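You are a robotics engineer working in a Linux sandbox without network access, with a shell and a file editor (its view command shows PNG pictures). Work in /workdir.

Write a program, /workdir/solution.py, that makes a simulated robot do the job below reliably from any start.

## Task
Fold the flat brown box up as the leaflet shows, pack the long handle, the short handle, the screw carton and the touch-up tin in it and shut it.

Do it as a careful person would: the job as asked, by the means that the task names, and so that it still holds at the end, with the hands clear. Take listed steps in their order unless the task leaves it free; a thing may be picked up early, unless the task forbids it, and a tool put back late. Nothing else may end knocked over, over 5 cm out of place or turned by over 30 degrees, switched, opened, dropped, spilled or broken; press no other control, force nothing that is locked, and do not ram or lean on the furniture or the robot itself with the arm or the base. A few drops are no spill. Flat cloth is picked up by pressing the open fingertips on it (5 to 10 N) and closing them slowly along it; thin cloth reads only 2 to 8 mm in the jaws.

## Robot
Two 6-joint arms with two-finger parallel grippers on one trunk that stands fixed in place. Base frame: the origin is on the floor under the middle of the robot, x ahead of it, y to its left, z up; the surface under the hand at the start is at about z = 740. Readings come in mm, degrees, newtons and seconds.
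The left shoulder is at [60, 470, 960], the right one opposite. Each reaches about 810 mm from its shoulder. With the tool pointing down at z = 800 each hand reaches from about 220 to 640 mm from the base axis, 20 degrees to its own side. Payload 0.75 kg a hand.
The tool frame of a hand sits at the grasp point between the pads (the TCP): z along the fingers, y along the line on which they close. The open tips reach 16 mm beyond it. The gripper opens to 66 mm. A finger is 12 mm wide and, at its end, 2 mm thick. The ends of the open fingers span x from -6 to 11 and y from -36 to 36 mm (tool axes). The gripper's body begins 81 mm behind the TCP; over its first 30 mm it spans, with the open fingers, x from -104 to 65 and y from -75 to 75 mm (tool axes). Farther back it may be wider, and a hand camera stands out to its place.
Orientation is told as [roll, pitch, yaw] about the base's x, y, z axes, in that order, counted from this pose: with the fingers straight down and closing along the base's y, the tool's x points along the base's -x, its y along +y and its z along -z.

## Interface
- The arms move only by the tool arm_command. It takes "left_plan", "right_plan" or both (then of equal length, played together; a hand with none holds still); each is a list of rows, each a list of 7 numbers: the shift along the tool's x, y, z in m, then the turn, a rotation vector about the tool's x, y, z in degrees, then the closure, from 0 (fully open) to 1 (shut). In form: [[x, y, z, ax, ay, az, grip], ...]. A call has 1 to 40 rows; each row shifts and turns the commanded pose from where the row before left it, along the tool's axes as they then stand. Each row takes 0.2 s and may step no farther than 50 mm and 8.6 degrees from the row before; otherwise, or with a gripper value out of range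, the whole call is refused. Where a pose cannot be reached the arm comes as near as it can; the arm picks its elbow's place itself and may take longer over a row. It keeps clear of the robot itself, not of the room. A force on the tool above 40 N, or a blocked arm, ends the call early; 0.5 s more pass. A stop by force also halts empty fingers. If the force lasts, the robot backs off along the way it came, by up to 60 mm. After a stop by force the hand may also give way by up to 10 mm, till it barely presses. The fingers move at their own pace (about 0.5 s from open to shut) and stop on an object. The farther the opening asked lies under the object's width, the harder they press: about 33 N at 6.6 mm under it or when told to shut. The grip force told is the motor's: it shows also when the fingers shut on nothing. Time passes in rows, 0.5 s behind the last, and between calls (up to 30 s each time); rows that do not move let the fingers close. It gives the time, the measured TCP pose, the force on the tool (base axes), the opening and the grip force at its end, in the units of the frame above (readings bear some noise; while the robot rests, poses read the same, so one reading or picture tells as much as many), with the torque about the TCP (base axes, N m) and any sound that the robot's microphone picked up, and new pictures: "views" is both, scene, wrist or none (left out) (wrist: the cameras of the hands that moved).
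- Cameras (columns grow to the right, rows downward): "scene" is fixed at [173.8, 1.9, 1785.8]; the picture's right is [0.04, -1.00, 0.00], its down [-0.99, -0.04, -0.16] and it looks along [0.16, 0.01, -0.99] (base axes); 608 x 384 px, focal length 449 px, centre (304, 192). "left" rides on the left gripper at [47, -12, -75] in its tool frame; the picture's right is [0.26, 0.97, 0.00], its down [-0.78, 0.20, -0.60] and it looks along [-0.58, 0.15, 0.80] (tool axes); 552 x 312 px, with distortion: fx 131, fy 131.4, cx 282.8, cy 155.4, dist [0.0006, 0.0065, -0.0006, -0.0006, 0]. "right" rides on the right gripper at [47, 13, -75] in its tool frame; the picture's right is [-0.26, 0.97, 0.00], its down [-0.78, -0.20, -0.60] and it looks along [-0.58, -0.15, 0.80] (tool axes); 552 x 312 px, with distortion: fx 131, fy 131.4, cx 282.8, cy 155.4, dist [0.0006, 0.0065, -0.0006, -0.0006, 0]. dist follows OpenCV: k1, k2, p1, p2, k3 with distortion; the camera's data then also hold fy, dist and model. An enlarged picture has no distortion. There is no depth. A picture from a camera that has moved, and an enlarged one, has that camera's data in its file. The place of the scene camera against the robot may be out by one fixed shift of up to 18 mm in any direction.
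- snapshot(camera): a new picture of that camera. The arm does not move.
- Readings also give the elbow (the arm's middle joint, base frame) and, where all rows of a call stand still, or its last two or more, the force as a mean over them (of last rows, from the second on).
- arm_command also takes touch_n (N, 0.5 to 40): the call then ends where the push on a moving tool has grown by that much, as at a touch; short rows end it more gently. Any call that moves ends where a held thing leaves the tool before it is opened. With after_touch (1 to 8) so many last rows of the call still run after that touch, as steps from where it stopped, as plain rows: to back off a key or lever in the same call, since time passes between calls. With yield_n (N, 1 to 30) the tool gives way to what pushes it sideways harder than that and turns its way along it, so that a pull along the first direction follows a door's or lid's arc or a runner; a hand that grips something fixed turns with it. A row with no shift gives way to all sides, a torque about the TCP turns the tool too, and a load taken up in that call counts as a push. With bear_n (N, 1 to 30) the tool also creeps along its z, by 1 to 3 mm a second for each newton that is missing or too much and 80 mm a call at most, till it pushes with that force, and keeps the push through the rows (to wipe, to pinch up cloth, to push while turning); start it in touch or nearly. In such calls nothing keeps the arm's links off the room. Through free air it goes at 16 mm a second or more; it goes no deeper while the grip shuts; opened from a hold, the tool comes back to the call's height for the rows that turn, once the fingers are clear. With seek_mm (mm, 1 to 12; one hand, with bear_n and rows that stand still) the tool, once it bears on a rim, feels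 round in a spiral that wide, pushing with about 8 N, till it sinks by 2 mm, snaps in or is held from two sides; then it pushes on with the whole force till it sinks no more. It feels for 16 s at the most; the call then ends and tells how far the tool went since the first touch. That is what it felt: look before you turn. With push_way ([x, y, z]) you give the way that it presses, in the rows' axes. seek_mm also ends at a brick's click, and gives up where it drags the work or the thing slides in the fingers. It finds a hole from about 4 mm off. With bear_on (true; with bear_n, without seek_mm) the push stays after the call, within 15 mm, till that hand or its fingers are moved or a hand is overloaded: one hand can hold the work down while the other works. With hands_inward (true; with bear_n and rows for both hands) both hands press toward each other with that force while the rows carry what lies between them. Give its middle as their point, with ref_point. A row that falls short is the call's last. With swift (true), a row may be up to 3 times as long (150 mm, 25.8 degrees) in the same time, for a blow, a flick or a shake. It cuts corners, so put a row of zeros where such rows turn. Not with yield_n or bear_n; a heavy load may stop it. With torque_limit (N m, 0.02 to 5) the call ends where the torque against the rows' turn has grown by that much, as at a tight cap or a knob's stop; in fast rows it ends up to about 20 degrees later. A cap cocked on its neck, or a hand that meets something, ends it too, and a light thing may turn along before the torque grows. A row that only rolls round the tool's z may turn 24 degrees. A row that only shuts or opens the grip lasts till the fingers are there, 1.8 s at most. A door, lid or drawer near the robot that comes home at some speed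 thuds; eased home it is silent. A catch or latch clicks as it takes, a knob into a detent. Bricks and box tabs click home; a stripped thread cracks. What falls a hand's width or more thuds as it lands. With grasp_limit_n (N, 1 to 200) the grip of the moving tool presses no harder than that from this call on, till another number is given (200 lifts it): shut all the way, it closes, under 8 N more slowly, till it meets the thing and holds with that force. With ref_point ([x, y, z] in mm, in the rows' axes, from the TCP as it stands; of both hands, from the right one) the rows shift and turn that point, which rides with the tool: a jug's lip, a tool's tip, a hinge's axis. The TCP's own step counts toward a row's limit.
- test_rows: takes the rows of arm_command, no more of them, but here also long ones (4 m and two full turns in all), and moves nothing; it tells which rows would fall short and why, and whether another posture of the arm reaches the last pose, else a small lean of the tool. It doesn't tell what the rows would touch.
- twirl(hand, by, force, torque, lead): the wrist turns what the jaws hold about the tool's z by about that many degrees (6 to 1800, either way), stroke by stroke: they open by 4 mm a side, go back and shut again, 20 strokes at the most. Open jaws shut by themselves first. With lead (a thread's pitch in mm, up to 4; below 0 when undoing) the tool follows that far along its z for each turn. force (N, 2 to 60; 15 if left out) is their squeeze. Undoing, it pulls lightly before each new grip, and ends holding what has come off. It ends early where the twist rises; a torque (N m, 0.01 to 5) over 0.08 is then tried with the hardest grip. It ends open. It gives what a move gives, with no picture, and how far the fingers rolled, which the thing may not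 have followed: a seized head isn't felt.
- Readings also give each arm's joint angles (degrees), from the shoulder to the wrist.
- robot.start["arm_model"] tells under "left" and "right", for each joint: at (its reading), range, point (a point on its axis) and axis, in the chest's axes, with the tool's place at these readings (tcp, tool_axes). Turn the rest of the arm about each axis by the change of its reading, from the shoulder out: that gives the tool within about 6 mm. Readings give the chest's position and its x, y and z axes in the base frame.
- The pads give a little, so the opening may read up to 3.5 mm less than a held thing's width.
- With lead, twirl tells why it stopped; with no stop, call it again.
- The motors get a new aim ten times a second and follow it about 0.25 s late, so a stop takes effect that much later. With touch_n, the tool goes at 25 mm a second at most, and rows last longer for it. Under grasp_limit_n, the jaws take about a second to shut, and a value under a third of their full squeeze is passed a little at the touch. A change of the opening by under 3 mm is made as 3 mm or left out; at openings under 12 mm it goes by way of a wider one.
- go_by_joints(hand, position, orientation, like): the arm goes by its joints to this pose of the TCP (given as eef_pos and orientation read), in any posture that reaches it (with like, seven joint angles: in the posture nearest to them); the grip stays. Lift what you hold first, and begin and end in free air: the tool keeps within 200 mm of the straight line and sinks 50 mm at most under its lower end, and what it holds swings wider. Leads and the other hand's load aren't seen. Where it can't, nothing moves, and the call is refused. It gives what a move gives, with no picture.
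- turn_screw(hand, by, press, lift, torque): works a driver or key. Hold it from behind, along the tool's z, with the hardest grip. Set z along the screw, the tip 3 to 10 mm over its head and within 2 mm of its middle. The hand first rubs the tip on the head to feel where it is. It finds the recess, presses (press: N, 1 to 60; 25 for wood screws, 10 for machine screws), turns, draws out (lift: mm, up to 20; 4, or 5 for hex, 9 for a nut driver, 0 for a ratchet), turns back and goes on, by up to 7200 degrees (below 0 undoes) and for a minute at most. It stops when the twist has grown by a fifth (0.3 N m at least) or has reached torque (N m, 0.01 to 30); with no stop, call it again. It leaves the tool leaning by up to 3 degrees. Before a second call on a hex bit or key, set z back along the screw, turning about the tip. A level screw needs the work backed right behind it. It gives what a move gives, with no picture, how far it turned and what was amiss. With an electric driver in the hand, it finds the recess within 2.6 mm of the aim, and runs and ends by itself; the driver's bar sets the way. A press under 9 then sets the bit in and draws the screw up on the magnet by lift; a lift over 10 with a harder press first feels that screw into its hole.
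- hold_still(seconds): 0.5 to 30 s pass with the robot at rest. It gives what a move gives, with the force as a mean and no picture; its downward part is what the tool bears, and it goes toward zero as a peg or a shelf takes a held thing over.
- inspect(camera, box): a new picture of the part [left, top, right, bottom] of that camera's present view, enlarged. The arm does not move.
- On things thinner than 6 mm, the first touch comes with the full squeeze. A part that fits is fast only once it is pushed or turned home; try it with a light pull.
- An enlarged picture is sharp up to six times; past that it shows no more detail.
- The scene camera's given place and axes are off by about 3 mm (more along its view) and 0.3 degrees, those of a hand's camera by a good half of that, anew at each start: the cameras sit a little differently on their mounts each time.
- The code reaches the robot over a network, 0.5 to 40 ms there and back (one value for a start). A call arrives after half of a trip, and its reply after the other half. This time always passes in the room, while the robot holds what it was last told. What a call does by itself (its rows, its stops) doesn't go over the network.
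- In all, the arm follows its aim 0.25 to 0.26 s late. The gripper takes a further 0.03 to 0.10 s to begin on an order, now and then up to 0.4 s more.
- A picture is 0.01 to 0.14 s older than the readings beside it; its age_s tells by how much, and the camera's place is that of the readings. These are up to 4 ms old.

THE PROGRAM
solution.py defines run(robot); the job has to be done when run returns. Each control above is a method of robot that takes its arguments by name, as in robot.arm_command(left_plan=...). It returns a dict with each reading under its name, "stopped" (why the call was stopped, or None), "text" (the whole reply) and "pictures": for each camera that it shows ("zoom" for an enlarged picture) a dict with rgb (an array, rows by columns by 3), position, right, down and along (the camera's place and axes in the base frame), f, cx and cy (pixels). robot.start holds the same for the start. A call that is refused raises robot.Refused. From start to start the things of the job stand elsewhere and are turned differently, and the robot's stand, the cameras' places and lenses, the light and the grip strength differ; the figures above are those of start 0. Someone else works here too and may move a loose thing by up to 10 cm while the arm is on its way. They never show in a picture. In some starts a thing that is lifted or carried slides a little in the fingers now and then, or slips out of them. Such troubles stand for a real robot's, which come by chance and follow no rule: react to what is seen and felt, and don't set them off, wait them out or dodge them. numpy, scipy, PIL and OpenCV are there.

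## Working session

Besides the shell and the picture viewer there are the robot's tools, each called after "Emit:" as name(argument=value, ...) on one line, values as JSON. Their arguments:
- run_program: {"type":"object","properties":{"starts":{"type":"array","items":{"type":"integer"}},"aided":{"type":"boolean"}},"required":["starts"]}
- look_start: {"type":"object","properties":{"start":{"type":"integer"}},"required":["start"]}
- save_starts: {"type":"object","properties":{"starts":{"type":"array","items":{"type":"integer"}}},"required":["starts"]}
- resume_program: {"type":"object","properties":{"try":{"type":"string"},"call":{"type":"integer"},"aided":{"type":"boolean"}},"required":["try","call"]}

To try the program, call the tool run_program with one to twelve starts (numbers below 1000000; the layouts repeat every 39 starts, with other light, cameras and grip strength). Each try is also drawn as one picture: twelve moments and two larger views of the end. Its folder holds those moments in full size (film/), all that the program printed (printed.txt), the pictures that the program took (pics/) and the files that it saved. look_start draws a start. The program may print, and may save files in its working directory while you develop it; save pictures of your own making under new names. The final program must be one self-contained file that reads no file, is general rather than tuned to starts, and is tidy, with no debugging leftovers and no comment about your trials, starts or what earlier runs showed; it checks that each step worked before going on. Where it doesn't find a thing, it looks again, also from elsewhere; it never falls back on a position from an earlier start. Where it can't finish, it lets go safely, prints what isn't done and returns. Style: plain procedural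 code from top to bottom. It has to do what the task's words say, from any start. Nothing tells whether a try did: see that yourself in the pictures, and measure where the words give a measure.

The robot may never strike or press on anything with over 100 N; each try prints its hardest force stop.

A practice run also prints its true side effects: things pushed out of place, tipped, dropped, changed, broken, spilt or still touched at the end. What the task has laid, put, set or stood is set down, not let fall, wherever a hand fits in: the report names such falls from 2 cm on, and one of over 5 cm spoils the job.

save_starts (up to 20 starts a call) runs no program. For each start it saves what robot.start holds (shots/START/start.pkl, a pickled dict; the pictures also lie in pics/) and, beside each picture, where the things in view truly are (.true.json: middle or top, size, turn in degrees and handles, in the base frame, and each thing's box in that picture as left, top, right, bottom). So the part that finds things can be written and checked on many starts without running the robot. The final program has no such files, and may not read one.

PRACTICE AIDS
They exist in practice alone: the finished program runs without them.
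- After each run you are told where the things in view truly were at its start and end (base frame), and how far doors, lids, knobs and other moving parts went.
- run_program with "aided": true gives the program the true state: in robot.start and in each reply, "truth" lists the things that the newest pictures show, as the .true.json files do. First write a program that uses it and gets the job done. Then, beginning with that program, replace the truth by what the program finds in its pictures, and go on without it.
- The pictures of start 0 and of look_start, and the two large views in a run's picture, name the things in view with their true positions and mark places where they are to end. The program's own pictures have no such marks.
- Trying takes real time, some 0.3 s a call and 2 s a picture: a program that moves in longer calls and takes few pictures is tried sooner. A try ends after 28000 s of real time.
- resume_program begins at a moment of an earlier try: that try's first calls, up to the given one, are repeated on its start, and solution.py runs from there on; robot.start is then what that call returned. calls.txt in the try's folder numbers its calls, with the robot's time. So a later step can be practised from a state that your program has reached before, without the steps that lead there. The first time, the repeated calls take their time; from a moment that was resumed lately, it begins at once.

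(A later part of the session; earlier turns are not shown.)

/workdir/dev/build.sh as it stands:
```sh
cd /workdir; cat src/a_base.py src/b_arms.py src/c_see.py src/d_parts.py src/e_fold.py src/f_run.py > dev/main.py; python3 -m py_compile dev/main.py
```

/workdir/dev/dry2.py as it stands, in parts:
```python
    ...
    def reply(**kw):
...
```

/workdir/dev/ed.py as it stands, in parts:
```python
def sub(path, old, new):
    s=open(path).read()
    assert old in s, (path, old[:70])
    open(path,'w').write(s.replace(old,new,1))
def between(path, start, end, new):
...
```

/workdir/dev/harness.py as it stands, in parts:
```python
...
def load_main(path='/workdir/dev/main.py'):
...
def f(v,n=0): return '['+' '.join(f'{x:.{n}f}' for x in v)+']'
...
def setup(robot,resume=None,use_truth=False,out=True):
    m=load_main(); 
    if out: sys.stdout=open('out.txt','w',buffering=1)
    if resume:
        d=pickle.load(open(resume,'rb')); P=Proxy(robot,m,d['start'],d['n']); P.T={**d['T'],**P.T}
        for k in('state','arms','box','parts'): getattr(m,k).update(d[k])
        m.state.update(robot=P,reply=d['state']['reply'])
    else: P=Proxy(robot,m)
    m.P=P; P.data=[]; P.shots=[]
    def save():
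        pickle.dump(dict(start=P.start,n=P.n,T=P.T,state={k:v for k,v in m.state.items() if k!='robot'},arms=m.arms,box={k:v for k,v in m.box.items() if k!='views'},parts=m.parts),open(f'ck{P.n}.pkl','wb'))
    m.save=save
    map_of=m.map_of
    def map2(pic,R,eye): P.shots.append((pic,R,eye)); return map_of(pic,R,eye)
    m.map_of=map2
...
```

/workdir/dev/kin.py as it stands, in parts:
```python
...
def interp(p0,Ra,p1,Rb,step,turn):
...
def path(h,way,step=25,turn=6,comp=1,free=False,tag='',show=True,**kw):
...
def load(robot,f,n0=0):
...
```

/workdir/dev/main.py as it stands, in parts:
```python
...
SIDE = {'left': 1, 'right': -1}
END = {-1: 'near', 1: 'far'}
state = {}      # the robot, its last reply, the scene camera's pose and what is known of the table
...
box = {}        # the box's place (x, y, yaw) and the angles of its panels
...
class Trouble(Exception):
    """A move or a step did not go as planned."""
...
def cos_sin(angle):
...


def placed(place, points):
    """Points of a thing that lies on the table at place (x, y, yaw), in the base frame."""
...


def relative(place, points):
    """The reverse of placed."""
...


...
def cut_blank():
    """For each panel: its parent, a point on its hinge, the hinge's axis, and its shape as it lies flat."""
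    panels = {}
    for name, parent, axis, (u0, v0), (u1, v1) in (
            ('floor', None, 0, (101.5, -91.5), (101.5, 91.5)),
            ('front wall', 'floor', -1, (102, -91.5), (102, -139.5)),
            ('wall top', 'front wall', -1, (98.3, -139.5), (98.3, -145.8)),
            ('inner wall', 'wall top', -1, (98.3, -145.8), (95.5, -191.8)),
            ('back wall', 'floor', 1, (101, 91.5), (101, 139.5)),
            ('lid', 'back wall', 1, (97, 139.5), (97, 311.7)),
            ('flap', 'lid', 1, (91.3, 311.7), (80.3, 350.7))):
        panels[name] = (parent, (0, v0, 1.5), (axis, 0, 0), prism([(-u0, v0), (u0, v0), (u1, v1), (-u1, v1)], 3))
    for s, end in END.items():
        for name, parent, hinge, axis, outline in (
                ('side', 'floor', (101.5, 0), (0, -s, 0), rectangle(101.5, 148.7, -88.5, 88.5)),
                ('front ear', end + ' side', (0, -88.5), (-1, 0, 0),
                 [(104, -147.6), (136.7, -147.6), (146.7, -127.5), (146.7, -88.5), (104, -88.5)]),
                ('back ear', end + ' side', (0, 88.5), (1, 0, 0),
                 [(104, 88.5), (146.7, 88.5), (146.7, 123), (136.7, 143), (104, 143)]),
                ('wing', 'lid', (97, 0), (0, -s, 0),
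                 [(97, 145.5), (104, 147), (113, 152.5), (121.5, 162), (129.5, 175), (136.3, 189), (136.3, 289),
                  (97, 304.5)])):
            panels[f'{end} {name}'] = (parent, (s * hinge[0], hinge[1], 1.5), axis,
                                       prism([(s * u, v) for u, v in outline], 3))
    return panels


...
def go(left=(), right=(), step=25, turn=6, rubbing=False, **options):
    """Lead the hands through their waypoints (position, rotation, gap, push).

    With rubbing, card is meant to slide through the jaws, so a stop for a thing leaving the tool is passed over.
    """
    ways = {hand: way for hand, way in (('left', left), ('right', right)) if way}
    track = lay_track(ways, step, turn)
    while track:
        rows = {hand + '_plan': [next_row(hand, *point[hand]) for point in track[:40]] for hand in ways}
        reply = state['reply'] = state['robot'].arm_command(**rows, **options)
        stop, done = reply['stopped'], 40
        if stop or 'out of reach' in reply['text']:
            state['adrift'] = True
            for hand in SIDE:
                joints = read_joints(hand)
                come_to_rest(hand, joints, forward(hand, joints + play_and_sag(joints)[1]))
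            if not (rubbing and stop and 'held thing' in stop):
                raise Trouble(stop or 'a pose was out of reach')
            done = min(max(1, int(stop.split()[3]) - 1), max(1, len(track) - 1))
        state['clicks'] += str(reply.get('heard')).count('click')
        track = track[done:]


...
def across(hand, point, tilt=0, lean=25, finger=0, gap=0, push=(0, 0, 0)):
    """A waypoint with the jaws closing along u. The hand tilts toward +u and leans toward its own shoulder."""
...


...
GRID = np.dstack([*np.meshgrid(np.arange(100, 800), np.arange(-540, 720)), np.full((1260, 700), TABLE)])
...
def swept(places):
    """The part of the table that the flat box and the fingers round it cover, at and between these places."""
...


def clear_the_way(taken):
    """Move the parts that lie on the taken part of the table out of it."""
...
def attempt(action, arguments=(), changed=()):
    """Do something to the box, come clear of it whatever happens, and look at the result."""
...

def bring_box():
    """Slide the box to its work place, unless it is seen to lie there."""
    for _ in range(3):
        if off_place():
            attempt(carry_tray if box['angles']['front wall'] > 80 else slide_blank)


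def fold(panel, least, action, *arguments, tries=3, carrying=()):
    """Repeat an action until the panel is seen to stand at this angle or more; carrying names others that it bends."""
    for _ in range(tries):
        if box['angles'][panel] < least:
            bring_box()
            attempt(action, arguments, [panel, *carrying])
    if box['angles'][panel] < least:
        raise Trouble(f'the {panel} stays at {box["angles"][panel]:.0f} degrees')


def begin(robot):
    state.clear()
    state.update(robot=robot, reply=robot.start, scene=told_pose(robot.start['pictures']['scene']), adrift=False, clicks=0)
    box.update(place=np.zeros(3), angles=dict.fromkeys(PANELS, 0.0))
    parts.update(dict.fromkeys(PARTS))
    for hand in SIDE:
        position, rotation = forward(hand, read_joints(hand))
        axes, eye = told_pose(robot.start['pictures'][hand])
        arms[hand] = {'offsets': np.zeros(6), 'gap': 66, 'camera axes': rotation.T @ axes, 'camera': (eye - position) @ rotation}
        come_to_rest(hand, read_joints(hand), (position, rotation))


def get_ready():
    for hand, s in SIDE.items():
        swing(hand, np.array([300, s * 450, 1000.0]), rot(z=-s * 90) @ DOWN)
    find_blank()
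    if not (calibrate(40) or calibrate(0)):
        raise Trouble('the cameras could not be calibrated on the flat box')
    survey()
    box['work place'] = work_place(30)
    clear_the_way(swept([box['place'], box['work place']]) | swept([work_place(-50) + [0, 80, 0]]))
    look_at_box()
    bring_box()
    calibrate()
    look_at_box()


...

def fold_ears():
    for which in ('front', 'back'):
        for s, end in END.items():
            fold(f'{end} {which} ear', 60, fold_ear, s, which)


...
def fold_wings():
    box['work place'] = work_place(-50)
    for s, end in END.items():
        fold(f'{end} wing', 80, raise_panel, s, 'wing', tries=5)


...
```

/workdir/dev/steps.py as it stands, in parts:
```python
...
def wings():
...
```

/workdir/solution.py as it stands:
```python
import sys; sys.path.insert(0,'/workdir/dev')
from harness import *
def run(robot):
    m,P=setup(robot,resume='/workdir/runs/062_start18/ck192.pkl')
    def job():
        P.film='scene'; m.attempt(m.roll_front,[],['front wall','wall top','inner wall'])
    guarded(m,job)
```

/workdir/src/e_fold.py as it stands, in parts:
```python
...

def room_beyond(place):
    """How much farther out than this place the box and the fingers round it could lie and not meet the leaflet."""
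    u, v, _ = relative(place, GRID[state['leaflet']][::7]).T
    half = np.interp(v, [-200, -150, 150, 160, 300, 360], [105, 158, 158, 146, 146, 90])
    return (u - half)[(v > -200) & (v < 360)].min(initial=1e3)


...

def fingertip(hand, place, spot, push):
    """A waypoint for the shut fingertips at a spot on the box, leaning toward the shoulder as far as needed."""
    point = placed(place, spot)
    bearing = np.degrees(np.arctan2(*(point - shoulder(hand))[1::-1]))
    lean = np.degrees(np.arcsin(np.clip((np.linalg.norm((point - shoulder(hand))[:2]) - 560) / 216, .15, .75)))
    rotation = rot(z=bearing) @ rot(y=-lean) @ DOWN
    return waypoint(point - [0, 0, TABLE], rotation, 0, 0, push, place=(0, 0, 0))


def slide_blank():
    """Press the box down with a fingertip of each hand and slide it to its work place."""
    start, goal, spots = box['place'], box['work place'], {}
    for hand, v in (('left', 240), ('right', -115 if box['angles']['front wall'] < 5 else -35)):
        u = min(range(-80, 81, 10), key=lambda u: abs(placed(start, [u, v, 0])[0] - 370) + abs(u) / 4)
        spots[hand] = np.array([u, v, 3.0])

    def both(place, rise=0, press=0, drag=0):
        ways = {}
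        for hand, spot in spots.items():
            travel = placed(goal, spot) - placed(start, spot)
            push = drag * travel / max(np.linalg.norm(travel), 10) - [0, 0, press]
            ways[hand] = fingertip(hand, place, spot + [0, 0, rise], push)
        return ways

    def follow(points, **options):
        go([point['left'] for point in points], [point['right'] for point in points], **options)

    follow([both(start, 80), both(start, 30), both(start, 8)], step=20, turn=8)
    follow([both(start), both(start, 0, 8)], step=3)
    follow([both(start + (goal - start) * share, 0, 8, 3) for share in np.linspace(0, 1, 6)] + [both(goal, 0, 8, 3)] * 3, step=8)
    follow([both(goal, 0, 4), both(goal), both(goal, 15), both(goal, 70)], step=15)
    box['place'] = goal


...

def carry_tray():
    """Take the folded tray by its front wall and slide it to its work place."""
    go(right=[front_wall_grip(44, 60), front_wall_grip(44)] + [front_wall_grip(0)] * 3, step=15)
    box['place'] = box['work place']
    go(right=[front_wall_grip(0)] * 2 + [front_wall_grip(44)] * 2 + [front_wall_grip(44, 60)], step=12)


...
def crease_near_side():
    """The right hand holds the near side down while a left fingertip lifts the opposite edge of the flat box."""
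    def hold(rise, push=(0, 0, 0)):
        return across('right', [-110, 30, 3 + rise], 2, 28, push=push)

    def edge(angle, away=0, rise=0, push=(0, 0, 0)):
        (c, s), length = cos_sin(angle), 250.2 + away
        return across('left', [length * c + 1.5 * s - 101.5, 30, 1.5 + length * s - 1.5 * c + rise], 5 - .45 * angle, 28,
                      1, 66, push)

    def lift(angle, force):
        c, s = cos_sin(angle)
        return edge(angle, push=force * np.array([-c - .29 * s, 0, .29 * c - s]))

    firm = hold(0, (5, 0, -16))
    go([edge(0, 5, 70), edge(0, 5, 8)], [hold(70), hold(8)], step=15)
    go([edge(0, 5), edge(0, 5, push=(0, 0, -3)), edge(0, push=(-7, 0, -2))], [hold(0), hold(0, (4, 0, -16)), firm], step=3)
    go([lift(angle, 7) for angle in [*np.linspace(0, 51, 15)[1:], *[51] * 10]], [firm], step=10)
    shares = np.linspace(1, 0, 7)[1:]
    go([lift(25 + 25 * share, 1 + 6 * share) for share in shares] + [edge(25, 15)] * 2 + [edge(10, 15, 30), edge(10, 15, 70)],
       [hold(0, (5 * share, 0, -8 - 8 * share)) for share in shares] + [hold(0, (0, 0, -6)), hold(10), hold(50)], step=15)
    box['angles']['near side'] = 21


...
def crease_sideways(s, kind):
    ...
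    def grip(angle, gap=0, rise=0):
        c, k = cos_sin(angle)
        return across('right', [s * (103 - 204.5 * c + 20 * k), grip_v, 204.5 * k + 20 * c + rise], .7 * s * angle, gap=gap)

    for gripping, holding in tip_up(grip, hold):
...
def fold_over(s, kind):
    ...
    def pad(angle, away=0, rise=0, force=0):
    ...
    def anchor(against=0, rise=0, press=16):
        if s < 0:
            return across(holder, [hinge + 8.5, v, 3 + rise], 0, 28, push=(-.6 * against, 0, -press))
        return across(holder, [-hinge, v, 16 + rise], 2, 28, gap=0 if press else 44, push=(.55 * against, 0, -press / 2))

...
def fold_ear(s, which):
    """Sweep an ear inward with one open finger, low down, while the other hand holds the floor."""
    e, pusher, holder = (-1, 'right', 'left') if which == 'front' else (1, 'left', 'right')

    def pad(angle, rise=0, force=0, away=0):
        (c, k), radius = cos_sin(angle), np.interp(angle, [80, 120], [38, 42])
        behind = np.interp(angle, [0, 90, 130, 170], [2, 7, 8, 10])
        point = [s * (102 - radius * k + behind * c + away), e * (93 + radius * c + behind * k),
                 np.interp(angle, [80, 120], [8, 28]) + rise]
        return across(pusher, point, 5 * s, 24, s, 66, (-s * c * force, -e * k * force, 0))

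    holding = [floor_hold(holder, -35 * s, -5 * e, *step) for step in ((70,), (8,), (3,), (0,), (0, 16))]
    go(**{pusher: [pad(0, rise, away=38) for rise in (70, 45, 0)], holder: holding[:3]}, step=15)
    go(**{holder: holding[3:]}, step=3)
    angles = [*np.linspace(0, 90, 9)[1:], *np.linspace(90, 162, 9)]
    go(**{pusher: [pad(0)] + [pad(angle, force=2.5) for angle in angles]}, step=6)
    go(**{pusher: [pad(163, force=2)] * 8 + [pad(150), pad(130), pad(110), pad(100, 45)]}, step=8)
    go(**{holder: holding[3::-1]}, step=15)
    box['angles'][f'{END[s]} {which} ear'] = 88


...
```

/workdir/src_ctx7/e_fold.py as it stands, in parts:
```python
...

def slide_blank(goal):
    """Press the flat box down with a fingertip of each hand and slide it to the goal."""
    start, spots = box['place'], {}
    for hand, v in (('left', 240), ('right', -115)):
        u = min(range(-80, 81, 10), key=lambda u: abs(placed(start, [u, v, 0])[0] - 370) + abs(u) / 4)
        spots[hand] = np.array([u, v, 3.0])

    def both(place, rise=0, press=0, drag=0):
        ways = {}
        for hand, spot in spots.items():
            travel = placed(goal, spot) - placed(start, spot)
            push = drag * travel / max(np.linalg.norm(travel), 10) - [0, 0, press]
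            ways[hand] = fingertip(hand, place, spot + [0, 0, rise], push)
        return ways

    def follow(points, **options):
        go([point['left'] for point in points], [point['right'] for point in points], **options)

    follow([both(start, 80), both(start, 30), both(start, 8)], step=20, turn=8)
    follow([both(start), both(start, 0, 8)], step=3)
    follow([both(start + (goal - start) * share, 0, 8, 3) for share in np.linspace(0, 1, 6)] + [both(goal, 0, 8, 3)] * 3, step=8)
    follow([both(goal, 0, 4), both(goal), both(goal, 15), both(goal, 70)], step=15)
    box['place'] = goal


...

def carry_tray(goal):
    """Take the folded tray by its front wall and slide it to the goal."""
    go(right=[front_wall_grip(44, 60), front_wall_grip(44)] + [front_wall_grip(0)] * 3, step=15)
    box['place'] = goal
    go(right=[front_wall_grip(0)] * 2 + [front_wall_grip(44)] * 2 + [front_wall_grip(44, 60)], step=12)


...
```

```bash
cd /workdir; cat dev/dry.py dev/dryall.sh; cat dev/ed.py
```

```text
import sys,pickle,json,runpy,types; sys.path.insert(0,'/workdir/dev')
import kin; from kin import *
st=pickle.load(open(f'/workdir/shots/{sys.argv[1]}/start.pkl','rb'))
st['truth']=sum([json.load(open(f'/workdir/shots/{sys.argv[1]}/pics/000_{c}.true.json'))['things'] for c in('scene','left','right')],[])
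S['dry']=True
def reply(**kw):
    r=dict(st)
    for h in SG:
        if h in S:
            p,R=fk(h,S[h]['q']); r[h+'_eef_pos']=list(p); r[h+'_orientation']=list(rpy(R))
    r['text']=''; r['pictures']=dict(st['pictures'],zoom=st['pictures']['scene'])
    for k in('left_plan','right_plan'):
        for row in kw.get(k,[]): assert np.linalg.norm(row[:3])<.05 and np.linalg.norm(row[3:6])<8.6,row
    return r
rob=types.SimpleNamespace(start=st,arm_command=reply,inspect=reply,snapshot=reply,hold_still=reply,go_by_joints=reply)
kin.report=lambda h,tag: print(tag,h[0],tobox(aim(h)[0]).round(0),S[h]['q'].round(0)) if len(sys.argv)>2 else None
import collections; S['ang']=collections.defaultdict(float); kin.truth=lambda *a,**k:{}
runpy.run_path('/workdir/solution.py')['run'](rob); print('dry ok')
cd /workdir; (python3 dev/dry2.py $(seq 0 19) > /tmp/d1.txt 2>&1 &  python3 dev/dry2.py $(seq 20 38) > /tmp/d2.txt 2>&1; wait); cat /tmp/d1.txt /tmp/d2.txt | sed 's/The box is folded, packed and shut./OK/; s/Not done.*//' > /tmp/d.txt; grep -c OK /tmp/d.txt; grep -v '^[^|]*| OK' /tmp/d.txt | cut -c1-330
def sub(path, old, new):
    s=open(path).read()
    assert old in s, (path, old[:70])
    open(path,'w').write(s.replace(old,new,1))
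def between(path, start, end, new):
    s=open(path).read(); i=s.index(start); j=s.index(end,i+1) if end else len(s)
    open(path,'w').write(s[:i]+new+s[j:])
A,B,C,D,E,F=['/workdir/src/'+n+'.py' for n in 'a_base b_arms c_see d_parts e_fold f_run'.split()]
```

```bash
cd /workdir && python3 dev/sum.py 067 30; python3 dev/sum.py 067 10; python3 dev/sum.py 067 37
```

```text
== 067_start30
  blank[285.2 55.8 13.7] 1.00; 23:cal True err[-2.2 -3.3 -0.8]; 28:survey long [267 -246]err[-6 -2 -1] short[230 -408]err[-8 -2 0] screw[534 -196]err[-4 -5 2] touch[421 -282]err[-5 -4 0]; 32:survey ; 40:slide_blan @366,28,-5; 48:slide_blan @370,29,-7; 66:cal True err[-4.1 -1.6 -0.8]; 70:photograph ; 78:crease_nea nS10/14; 92:fold_over nS84/85@375,36,-8; 100:slide_blan @372,31,-8; 108:crease_sid fS25/28; 116:slide_blan @373,30,-8; 130:fold_over fS84/86@380,32,-8; 138:slide_blan @372,30,-8; 
  #! 139 fold_ear  L[36 14 20]e[-2 1 0]F[-8 8 4]g0 R[-109 -131 65]e[2 -1 36]F[0 2 4]g66  right hand out of reach, approached as far as the arm can: row 25 (row 25: the arm would meet the robot's body; short by 6.0 mm and 0.0 degrees
  
  #! fold_ear: a pose was out of reach
  154: ; 
  #! 155 fold_ear  L[36 15 21]e[-2 2 1]F[-5 6 3]g0 R[-111 -130 71]e[-0 0 42]F[0 2 3]g66  right hand out of reach, approached as far as the arm can: row 25 (row 25: the arm would meet the robot's body; short by 13.0 mm and 0.0 degree
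  
  #! fold_ear: a pose was out of reach
  170: ; 
  #! 171 fold_ear  L[37 13 21]e[-1 0 1]F[-7 7 4]g0 R[-110 -131 70]e[1 -1 41]F[2 2 5]g66  right hand out of reach, approached as far as the arm can: row 25 (row 25: the arm would meet the robot's body; short by 13.0 mm and 0.0 degree
  
  #! fold_ear: a pose was out of reach
  186: ; 
  #! Stopped: the near front ear stays at -10 degrees. Not done: folding the ears in, rolling the front wall over, folding the wings up, folding the flap up, packing the parts, shutting the lid.
 
== 067_start10
  blank[285.8 113.2 -20.4] 1.00; 23:cal True err[4.5 -3.8 0.2]; 32:survey long None short[379 -160]err[4 -1 -1] screw[523 -173]err[3 -4 0] touch[375 -317]err[4 -2 0]; 
  #! Moving the long handle: the long handle was not found
  36:survey ; 45:survey long None short[5 -2 -1] screw[3 -4 -0] touch[4 -2 0]; 
  #! Moving the long handle: the long handle was not found
  49:survey ; 58:survey long None short[5 -2 -1] screw[3 -4 0] touch[4 -2 0]; 
  #! Moving the long handle: the long handle was not found
  62:survey ; 69:survey long [3 -3 1] short[5 -2 -1] screw[3 -4 -0] touch[4 -2 0]; 74: long [2 -4 0]; 83: short[4 -3 -0]; 93: screw[4 -4 1]; 103:move_part ; 111:slide_blan @368,42,-2; 129:cal True err[3.0 0.2 0.3]; 133:photograph ; 141:slide_blan @374,33,1; 149:crease_nea nS10/12; 157:slide_blan @376,32,2; 171:fold_over nS84/85@380,37,-0; 179:slide_blan @376,30,2; 187:crease_sid fS25/19; 195:slide_blan @376,30,2; 209:fold_over fS84/87@384,32,2; 217:slide_blan @375,30,2; 226:fold_ear nfe85/87; 235:fold_ear ffe83/87; 
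  #! 236 fold_ear  L[-111 133 38]e[-0 3 9]F[0 0 2]g66 R[38 -12 21]e[-0 1 1]F[-6 -7 4]g0  left hand out of reach, approached as far as the arm can: row 23 (row 23: the arm would meet the robot's body; short by 10.0 mm and 0.0 degrees
  
  #! fold_ear: a pose was out of reach
  251: ; 
  #! 252 fold_ear  L[-110 132 33]e[1 2 5]F[-2 3 3]g66 R[39 -13 20]e[1 -0 0]F[-4 -5 3]g0  left hand out of reach, approached as far as the arm can: row 23 (row 23: the arm would meet the robot's body; short by 5.0 mm and 0.0 degrees)
  
  #! fold_ear: a pose was out of reach
  267: ; 
  #! 268 fold_ear  L[-109 131 34]e[1 1 6]F[0 2 2]g66 R[38 -13 20]e[-0 -0 0]F[-8 -7 3]g0  left hand out of reach, approached as far as the arm can: row 23 (row 23: the arm would meet the robot's body; short by 5.0 mm and 0.0 degrees)
  
  #! fold_ear: a pose was out of reach
  283: ; 
  #! Stopped: the near back ear stays at -10 degrees. Not done: folding the ears in, rolling the front wall over, folding the wings up, folding the flap up, packing the parts, shutting the lid.
 
== 067_start37
  blank[258.5 201.8 -2.5] 0.95; 23:cal True err[2.1 1.7 0.3]; 28:survey long [480 -94]err[3 6 0] short[263 -176]err[3 5 0] screw[344 -259]err[4 4 0] touch[269 -88]err[3 4 0]; 32: long [1 2 0]; 41: short[1 4 0]; 
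  #! 44 move_part  l[60 190 247]e[-2 1 2]F[3 -2 2]g66 R[49 -385 62]e[-120 84 1]F[1 2 -1]g0  stopped in row 6 (right hand): the held thing left the tool
  
  #! Moving the short handle: stopped in row 6 (right hand): the held thing left the tool
  55:move_part ; 60:survey long [5 5 0] short[3 4 0] screw[4 4 1] touch[3 4 0]; 64: short[2 4 1]; 73: touch[1 3 0]; 82:move_part ; 90:slide_blan @375,52,0; 98:slide_blan @389,32,3; 106:slide_blan @390,32,3; 124:cal True err[-2.8 1.0 -0.3]; 128:photograph ; 136:crease_nea nS10/10; 144:crease_nea nS18/16; 158:fold_over nS85/86 fS5/0@395,38,3; 166:slide_blan @389,30,4; 174:crease_sid fS26/20; 182:slide_blan @390,30,4; 196:fold_over fS84/86@397,34,4; 204:slide_blan @390,30,4; 213:fold_ear nfe87/82; 222:fold_ear ffe82/83; 231:fold_ear nbe84/88; 240:fold_ear fbe83/84; 248:crease_fro F21/22; 256:slide_blan @390,28,4; 
  #! 273 roll_front  L[-45 -41 92]e[20 43 17]F[-5 9 2]g0 r[52 -84 32]e[4 4 7]F[-8 -11 7]g19  left hand out of reach, approached as far as the arm can: row 15 (row 15: the arm would meet the other arm; short by 4.0 mm and 0.0 degrees
  
  #! roll_front: a pose was out of reach
  
  #! 277 let_go  l[-47 -41 112]e[-2 -0 -10]F[-0 1 -5]g0 R[53 -82 40]e[0 2 -21]F[-12 -12 0]g39 B=2 T=77 I=60 right hand out of reach, approached as far as the arm can: row 1 (row 1: the arm would meet the other arm; short by 6.0 mm a
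  
  #! While letting go: a pose was out of reach
  288:roll_front F52/49 T55/49 I45/53@391,28,4; 
  #! 298 roll_front  L[-68 -85 83]e[-3 -1 -58]F[-1 1 -5]g0 R[49 -89 26]e[1 -1 1]F[-0 0 -3]g9  left hand out of reach, approached as far as the arm can: row 5 (row 5: the arm would meet the other arm; short by 15.0 mm and 0.0 degrees
  
  #! roll_front: a pose was out of reach
  
  #! 301 let_go  L[-67 -86 84]e[0 -1 -28]F[0 -2 -5]g0 r[49 -88 27]e[-0 0 0]F[6 6 -2]g29  left hand out of reach, approached as far as the arm can: row 1 (row 1: the arm would meet the other arm; short by 26.0 mm and 1.0 degrees)
  
  #! While letting go: a pose was out of reach
  
  #! 303 let_go  L[-66 -89 116]e[2 -3 2]F[1 -3 -4]g0 r[51 -86 64]e[2 2 7]F[-1 -1 -6]g29  left hand out of reach, approached as far as the arm can: row 3 (row 3: the arm would meet the other arm; short by 10.0 mm and 0.0 degrees)
  
  #! While letting go: a pose was out of reach
  
  #! 305 let_go  L[-65 -93 143]e[1 -4 -13]F[-0 -1 -5]g0 r[54 -82 107]e[3 4 13]F[1 -1 -6]g29  left hand out of reach, approached as far as the arm can: row 2 (row 2: the arm would meet the other arm; short by 8.0 mm and 0.0 degrees)
  
  #! While letting go: a pose was out of reach
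  313:roll_front F89/88 T86/80 I93/100@394,30,4; 321:pinch_back nbe97/93 fbe82/88; 329:pinch_back fbe96/99; 335:carry_tray @386,-46,0; 343:crease_sid nW20/22; 357:fold_over nW98/100@390,-50,0; 365:crease_sid fW22/20; 379:fold_over nW92/93 fW98/100@397,-49,-0; 385:carry_tray @388,-51,-1; 395:fold_flap P67/68; 402:seat_front @391,-52,-1; 407:survey long [-2 2 -1] short[-2 3 0] screw[-2 3 1] touch[-2 2 0]; 411: long [-2 2 -0]; 421: short[-1 2 0]; 430: screw[-2 1 -0]; 439: touch[-2 0 0]; 449:pack_parts ; 458:crease_lid B0/22 L-1/0; 475:tuck_flap B88/86 L92/93 P87/88@390,-65,-2; 
  #! The box is folded, packed and shut.
 
```

```bash
cd /workdir && for s in 37 30 10 18 5 8; do echo == $s; grep crease_near runs/067_start$s/out.txt | cut -c1-200; done; grep -h "crease_nea" <(python3 dev/sum.py 067; python3 dev/sum.py 062) -o -e "crease_nea nS[0-9/]*" | tr '\n' ' '
```

```text
== 37
129 crease_near_side  L[121 32 29]e[-1 2 0]F[-3 2 3]g66 R[-109 28 29]e[0 -1 -0]F[-2 -5 3]g0 
130 crease_near_side  L[119 32 21]e[1 2 0]F[22 -8 -4]g66 R[-109 29 20]e[0 -0 -0]F[-9 -5 26]g0 
131 crease_near_side  L[7 29 191]e[-13 -2 -10]F[6 -7 -2]g66 R[-107 29 20]e[3 -0 -1]F[-7 -4 26]g0 nS=2
132 crease_near_side  L[127 32 135]e[-0 2 0]F[0 -0 -4]g66 R[-109 30 69]e[0 0 -2]F[-1 -1 -5]g0 nS=10
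137 crease_near_side  L[121 31 31]e[-2 1 2]F[-5 4 3]g66 R[-111 27 26]e[-2 -3 -2]F[-4 -9 3]g0 
138 crease_near_side  L[119 31 21]e[2 1 1]F[24 -8 -4]g66 R[-110 30 20]e[-1 0 -1]F[-9 -1 25]g0 nS=1
139 crease_near_side  L[17 31 198]e[-3 0 -4]F[12 -6 2]g66 R[-110 30 20]e[-1 0 -1]F[-9 -2 24]g0 fS=27 F=2 B=17 nW=6 nS=47
140 crease_near_side  L[126 32 136]e[-1 1 2]F[0 -1 -5]g66 R[-109 31 71]e[1 1 -0]F[-1 -1 -6]g0 fS=11 B=1 nW=1 nS=18
== 30
71 crease_near_side  L[121 31 28]e[-1 0 -0]F[-14 10 5]g66 R[-110 29 30]e[-0 -1 1]F[0 -1 3]g0 
72 crease_near_side  L[119 29 21]e[2 -1 0]F[22 -12 -3]g66 R[-109 29 20]e[0 -1 -1]F[-8 -1 24]g0 
73 crease_near_side  L[12 26 191]e[-8 -4 -11]F[6 -6 -2]g66 R[-108 28 20]e[1 -1 -1]F[-8 -2 27]g0 nS=3 nW=2
74 crease_near_side  L[127 32 132]e[0 1 -2]F[-2 1 -5]g66 R[-109 30 73]e[1 0 2]F[0 -0 -6]g0 nS=10
== 10
142 crease_near_side  L[119 34 26]e[-4 3 -3]F[-11 8 4]g66 R[-109 29 29]e[1 -1 1]F[-1 -2 2]g0 
143 crease_near_side  L[118 31 19]e[1 1 -2]F[22 -9 -5]g66 R[-109 30 20]e[1 0 -1]F[-8 -1 25]g0 
144 crease_near_side  L[9 28 190]e[-11 -2 -11]F[7 -7 -2]g66 R[-107 29 20]e[2 -0 -1]F[-8 -1 23]g0 nS=3
145 crease_near_side  L[127 34 132]e[0 3 -2]F[-1 1 -5]g66 R[-108 31 72]e[1 1 1]F[1 2 -6]g0 nS=10
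== 18
89 crease_near_side  L[120 32 25]e[-3 2 -4]F[-9 8 3]g66 R[-110 26 27]e[-1 -3 -2]F[-2 -5 2]g0 
90 crease_near_side  L[117 29 20]e[0 -1 -0]F[18 -5 -1]g66 R[-110 27 19]e[-0 -2 -2]F[-9 -5 25]g0 
#! 91 crease_near_side  L[13 29 190]e[-7 -2 -12]F[-5 6 -1]g66 R[-109 28 20]e[1 -2 -1]F[1 1 6]g0 nS=3 stopped in row 29 (right hand): the force on the tool passed its limit at 40 N (the readings are fr
== 5
100 crease_near_side  L[120 32 24]e[-2 2 -4]F[-11 8 3]g66 R[-110 29 25]e[-1 -1 -4]F[-2 -6 3]g0 
101 crease_near_side  L[120 30 21]e[2 -0 0]F[22 -9 -2]g66 R[-109 30 20]e[0 1 -1]F[-11 -6 23]g0 
102 crease_near_side  L[10 26 189]e[-10 -4 -13]F[7 -6 0]g66 R[-108 30 20]e[1 1 -1]F[-5 3 26]g0 nS=3 nW=2
103 crease_near_side  L[128 31 132]e[1 1 -2]F[-1 -0 -5]g66 R[-110 30 69]e[-1 1 -2]F[0 -0 -5]g0 nS=11
== 8
81 crease_near_side  L[122 31 30]e[-0 1 1]F[0 -1 2]g66 R[-111 26 26]e[-1 -3 -3]F[-3 -7 3]g0 
82 crease_near_side  L[121 31 22]e[3 0 1]F[23 -7 -4]g66 R[-110 28 20]e[-0 -2 -1]F[-8 -4 26]g0 
83 crease_near_side  L[10 27 191]e[-11 -4 -11]F[8 -7 -1]g66 R[-109 28 20]e[0 -2 -1]F[-8 -1 26]g0 nS=3 nW=2
84 crease_near_side  L[128 33 132]e[1 2 -2]F[-3 1 -6]g66 R[-110 29 71]e[-1 -1 0]F[0 -1 -5]g0 nS=10
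crease_nea nS11/11 crease_nea nS10/15 crease_nea nS10/12 crease_nea nS10/13 crease_nea nS10/14 crease_nea nS10/10 crease_nea nS18/16 crease_nea nS18/19 crease_nea nS10/11 crease_nea nS11/14 crease_nea nS11/10 crease_nea nS19/18 crease_nea nS0/0 grep: crease_nea: No such file or directory
```

```bash
cd /workdir && cp -r src src_ctx8 && cat > /tmp/e.py <<'EOF'
from ed import *
between(E,"def room_beyond(place):","def fingertip(",'''# For each kind of work: the best y for the box; how far the hands work toward the trunk, and between which v;
# and how far the box and the fingers reach toward the leaflet at the sides and at the wings.
NEEDS = {'near side': (30, 114, (30, 30), 158, 146), 'far side': (30, 100, (30, 30), 160, 192),
         'ears': (30, 108, (-90, 110), 150, 146), 'tray': (-50, 112, (20, 225), 110, 146)}


def drawback(place, work):
    """How badly a place suits this work: the box should lie between the trunk and the leaflet, and not askew."""
    best_y, inward, ends, side, wing = NEEDS[work]
    x, y, yaw = place
    u, v, _ = relative(place, GRID[state['leaflet']][::7]).T
    reach = np.interp(v, [-200, -150, 150, 190, 300, 360], [105, side, side, 146, wing, wing - 50])
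    on_leaflet = (reach - u)[(v > -200) & (v < 360)].max(initial=0)
    on_trunk = max(0, state['trunk'] - placed(place, [(-inward, end, 0) for end in ends])[:, 0].min())
    return 2 * on_leaflet + 4 * on_trunk + max(x - 398, .3 * (386 - x), 0) + abs(yaw) * (.6 + .06 * abs(yaw)) + .4 * abs(y - best_y)


def work_place(work):
    places = [(x, NEEDS[work][0], yaw) for x in range(356, 411, 2) for yaw in range(-12, 13)]
    return np.array(min(places, key=lambda place: drawback(place, work)), float)


''')
sub(E,'''def slide_blank():
    """Press the box down with a fingertip of each hand and slide it to its work place."""
    start, goal, spots = box['place'], box['work place'], {}''','''def slide_blank(goal):
    """Press the box down with a fingertip of each hand and slide it to the goal."""
    start, spots = box['place'], {}''')
sub(E,"max(np.linalg.norm(travel), 10)","max(np.linalg.norm(travel), 5)")
sub(E,"follow([both(start + (goal - start) * share, 0, 8, 3) for share in np.linspace(0, 1, 6)] + [both(goal, 0, 8, 3)] * 3, step=8)",
 "follow([both(start + (goal - start) * share, 0, 8, 4) for share in [*np.linspace(0, 1, 6), 1, 1, 1]], step=8)")
sub(E,'''def carry_tray():
    """Take the folded tray by its front wall and slide it to its work place."""''','''def carry_tray(goal):
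    """Take the folded tray by its front wall and slide it to the goal."""''')
sub(E,"box['place'] = box['work place']","box['place'] = goal")
sub(E,"5 - .45 * angle","5 - .8 * angle")
sub(E,"[*np.linspace(0, 51, 15)[1:], *[51] * 10]","[*np.linspace(0, 46, 14)[1:], *[46] * 10]")
sub(E,"lift(25 + 25 * share, 1 + 6 * share)","lift(22 + 24 * share, 1 + 6 * share)")
sub(E,"[edge(25, 15)] * 2","[edge(22, 15)] * 2")
sub(E,'''204.5 * k + 20 * c + rise], .7 * s * angle, gap=gap)''','''204.5 * k + 20 * c + rise],
                      s * max(.7 * angle, 5 * s), gap=gap)''')
sub(E,"[-hinge, v, 16 + rise], 2, 28,","[-hinge, v, 16 + rise], 5, 28,")
sub(E,'''    def pad(angle, rise=0, force=0, away=0):
        (c, k), radius = cos_sin(angle), np.interp(angle, [80, 120], [38, 42])
''','''    def pad(angle, rise=0, force=0, away=0, inward=0):
        (c, k), radius = cos_sin(angle), np.interp(angle, [80, 120], [38, 42]) - inward
''')
sub(E,"return across(pusher, point, 5 * s, 24, s, 66, (-s * c * force","return across(pusher, point, s * min(angle / 6, 5), 24, s, 66, (-s * c * force")
sub(E,"[pad(0, rise, away=38) for rise in (70, 45, 0)]","[pad(0, rise, away=17, inward=46) for rise in (70, 45, 0)]")
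sub(E,"[pad(0)] + [pad(angle, force=2.5)","[pad(0, away=8, inward=30), pad(0)] + [pad(angle, force=2.5)")
sub(B,"""                raise Trouble(stop or 'a pose was out of reach')""","""                raise Trouble(stop or 'a pose was out of reach')""")
sub(B,"""            state['adrift'] = True
            for hand in SIDE:""","""            state['adrift'] = True
            state['trunk'] += 6 * ("robot's body" in reply['text'])
            for hand in SIDE:""")
between(F,"def bring_box():","def fold(",'''def bring_box():
    """Slide the box to a place that suits the present work, unless it is seen to lie well enough."""
    work = state['work']
    for _ in range(3):
        goal = work_place(work)
        if drawback(box['place'], work) < drawback(goal, work) + 12:
            return
        attempt(carry_tray if box['angles']['front wall'] > 80 else slide_blank, [goal])


''')
sub(F,"adrift=False, clicks=0)","adrift=False, clicks=0,\n                 work='near side', trunk=256)")
sub(F,'''    box['work place'] = work_place(30)
    clear_the_way(swept([box['place'], box['work place']]) | swept([work_place(-50) + [0, 80, 0]]))
''','''    places = [work_place(work) + [0, 80 * (work == 'tray'), 0] for work in NEEDS]
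    clear_the_way(swept([box['place'], places[0]]) | swept(places))
''')
sub(F,'''    for s, end in END.items():
        fold(f'{end} side', 52''','''    for s, end in END.items():
        state['work'] = f'{end} side'
        fold(f'{end} side', 52''')
sub(F,"def fold_ears():\n","def fold_ears():\n    state['work'] = 'ears'\n")
sub(F,"    box['work place'] = work_place(-50)\n","    state['work'] = 'tray'\n")
sub('/workdir/dev/harness.py',"m.state.update(robot=P,reply=d['state']['reply'])","m.state.update(robot=P,reply=d['state']['reply']); m.state.setdefault('trunk',256); m.state.setdefault('work','near side')")
EOF
PYTHONPATH=dev python3 /tmp/e.py && sh dev/build.sh && cat > /tmp/wp.py <<'EOF'
import sys,pickle,glob,time; sys.path.insert(0,'/workdir/dev')
from harness import *
for d in sorted(glob.glob('/workdir/runs/067_*')):
    m=load_main(); cks=sorted(glob.glob(d+'/ck*.pkl'),key=lambda p:int(p.split('ck')[-1][:-4]))
    c=pickle.load(open(cks[3],'rb')); m.state.update(c['state']); m.state['trunk']=256
    t=time.time()
    print(d[-8:],[(w,f(p:=m.work_place(w)),round(m.drawback(p,w))) for w in m.NEEDS],round(time.time()-t,1))
EOF
python3 /tmp/wp.py; cat dev/dry2.py | head -60
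```

```text
_start10 [('near side', '[372 30 2]', 6), ('far side', '[362 30 5]', 12), ('ears', '[376 30 0]', 3), ('tray', '[384 -50 1]', 1)] 5.5
_start18 [('near side', '[376 30 6]', 9), ('far side', '[364 30 10]', 19), ('ears', '[378 30 6]', 8), ('tray', '[392 -50 6]', 6)] 4.6
_start30 [('near side', '[366 30 -7]', 13), ('far side', '[356 30 -3]', 11), ('ears', '[374 30 -7]', 11), ('tray', '[386 -50 0]', 0)] 5.7
_start37 [('near side', '[384 30 3]', 3), ('far side', '[362 30 8]', 16), ('ears', '[384 30 3]', 3), ('tray', '[386 -50 0]', 0)] 5.2
7_start5 [('near side', '[386 30 0]', 0), ('far side', '[386 30 0]', 0), ('ears', '[386 30 0]', 0), ('tray', '[386 -50 0]', 0)] 4.2
7_start8 [('near side', '[386 30 0]', 0), ('far side', '[386 30 0]', 0), ('ears', '[386 30 0]', 0), ('tray', '[386 -50 0]', 0)] 5.5
"kinematic dry run of main.py with perception replaced by bookkeeping"
import sys,pickle,json,types; sys.path.insert(0,'/workdir/dev')
from harness import *
def dry(i,verbose=False):
    import cv2; cv2.setNumThreads(1)
    m=load_main(); st=pickle.load(open(f'/workdir/shots/{i}/start.pkl','rb')); T={}
    for c in('scene','left','right'):
        for t in json.load(open(f'/workdir/shots/{i}/pics/000_{c}.true.json'))['things']: T[t['name']]=t
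    n=[0]; held=[0]
    def reply(**kw):
        r=dict(st,text='',stopped=None,heard='click'); n[0]+=1
        for h in m.SIDE:
            if 'joints' in m.arms.get(h,{}):
                p,R=m.forward(h,m.arms[h]['joints']); r[h+'_eef_pos']=list(p)
                from scipy.spatial.transform import Rotation as Rot
                r[h+'_orientation']=list(Rot.from_matrix(R@m.DOWN).as_euler('xyz',degrees=True)); r[h+'_finger_gap']=max(m.arms[h]['gap'],held[0])
        for k in('left_plan','right_plan'):
            for row in kw.get(k,[]): assert np.linalg.norm(row[:3])<.05 and np.linalg.norm(row[3:6])<8.6,row
        return r
    rob=types.SimpleNamespace(start=st,arm_command=reply,go_by_joints=reply,test_rows=lambda **k:{'text':''},Refused=KeyError)
    b=T['flat brown box']; truth={k:np.array([*T[k]['centre'][:2],T[k]['yaw']]) for k in m.PARTS if k in T}
    def find_blank(): m.box['place']=np.array([*b['centre'][:2],b['yaw']])
    def calibrate(higher=0):
        m.go(**{hand: [m.viewpoint(hand,330,s*380,230,0)] for hand, s in m.SIDE.items()})
        x, y = np.clip(m.box['place'][0], 340, 420), m.box['place'][1]
        m.photograph_blank('left', (x, max(y, 10)), higher); m.photograph_blank('right', (x - 20, np.clip(y - 70, -60, 30)), higher); return True
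    def survey():
        for x, y, lean in ((400, -430, 5), (420, -270, 15)):
            m.go(right=[m.waypoint([x, y, 250], m.rot(x=lean) @ m.rot(z=90) @ m.DOWN, gap=66, place=(0, 0, 0))] * 2, turn=8)
        for k in m.parts: m.parts[k]=truth[k].copy()
        m.state['bare']=(m.GRID[...,0]>250)&(m.GRID[...,1]>-400); m.state['leaflet']=m.GRID[...,0]>max(540,b['centre'][0]+170)
    mp=m.move_part
    def move_part(name,grasp,width,goal,into):
        held[0]=width; R=grasp[2]; print(f"  {name[:5]}{f(m.parts[name])}->{f(goal)} lean{np.degrees(np.arccos(-R[2,2])):.0f} o{grasp[3]} w{width}",end='') if verbose or not into else None
        mp(name,grasp,width,goal,into); truth[name]=np.array(goal); held[0]=0
    m.find_blank,m.calibrate,m.survey,m.move_part=find_blank,calibrate,survey,move_part
    m.look_at_box=lambda *a:m.stand_back(); m.look_at_part=lambda n:None; m.locate_mount=lambda h:None
    print(i,end=' '); m.print=lambda *a:print('|',*a,traceback.format_exc().split('File')[-4:-2] if verbose else '',end=' '); m.run(rob); print(n[0])
for i in sys.argv[1:]:
    if i!='v': dry(int(i),'v' in sys.argv)
```

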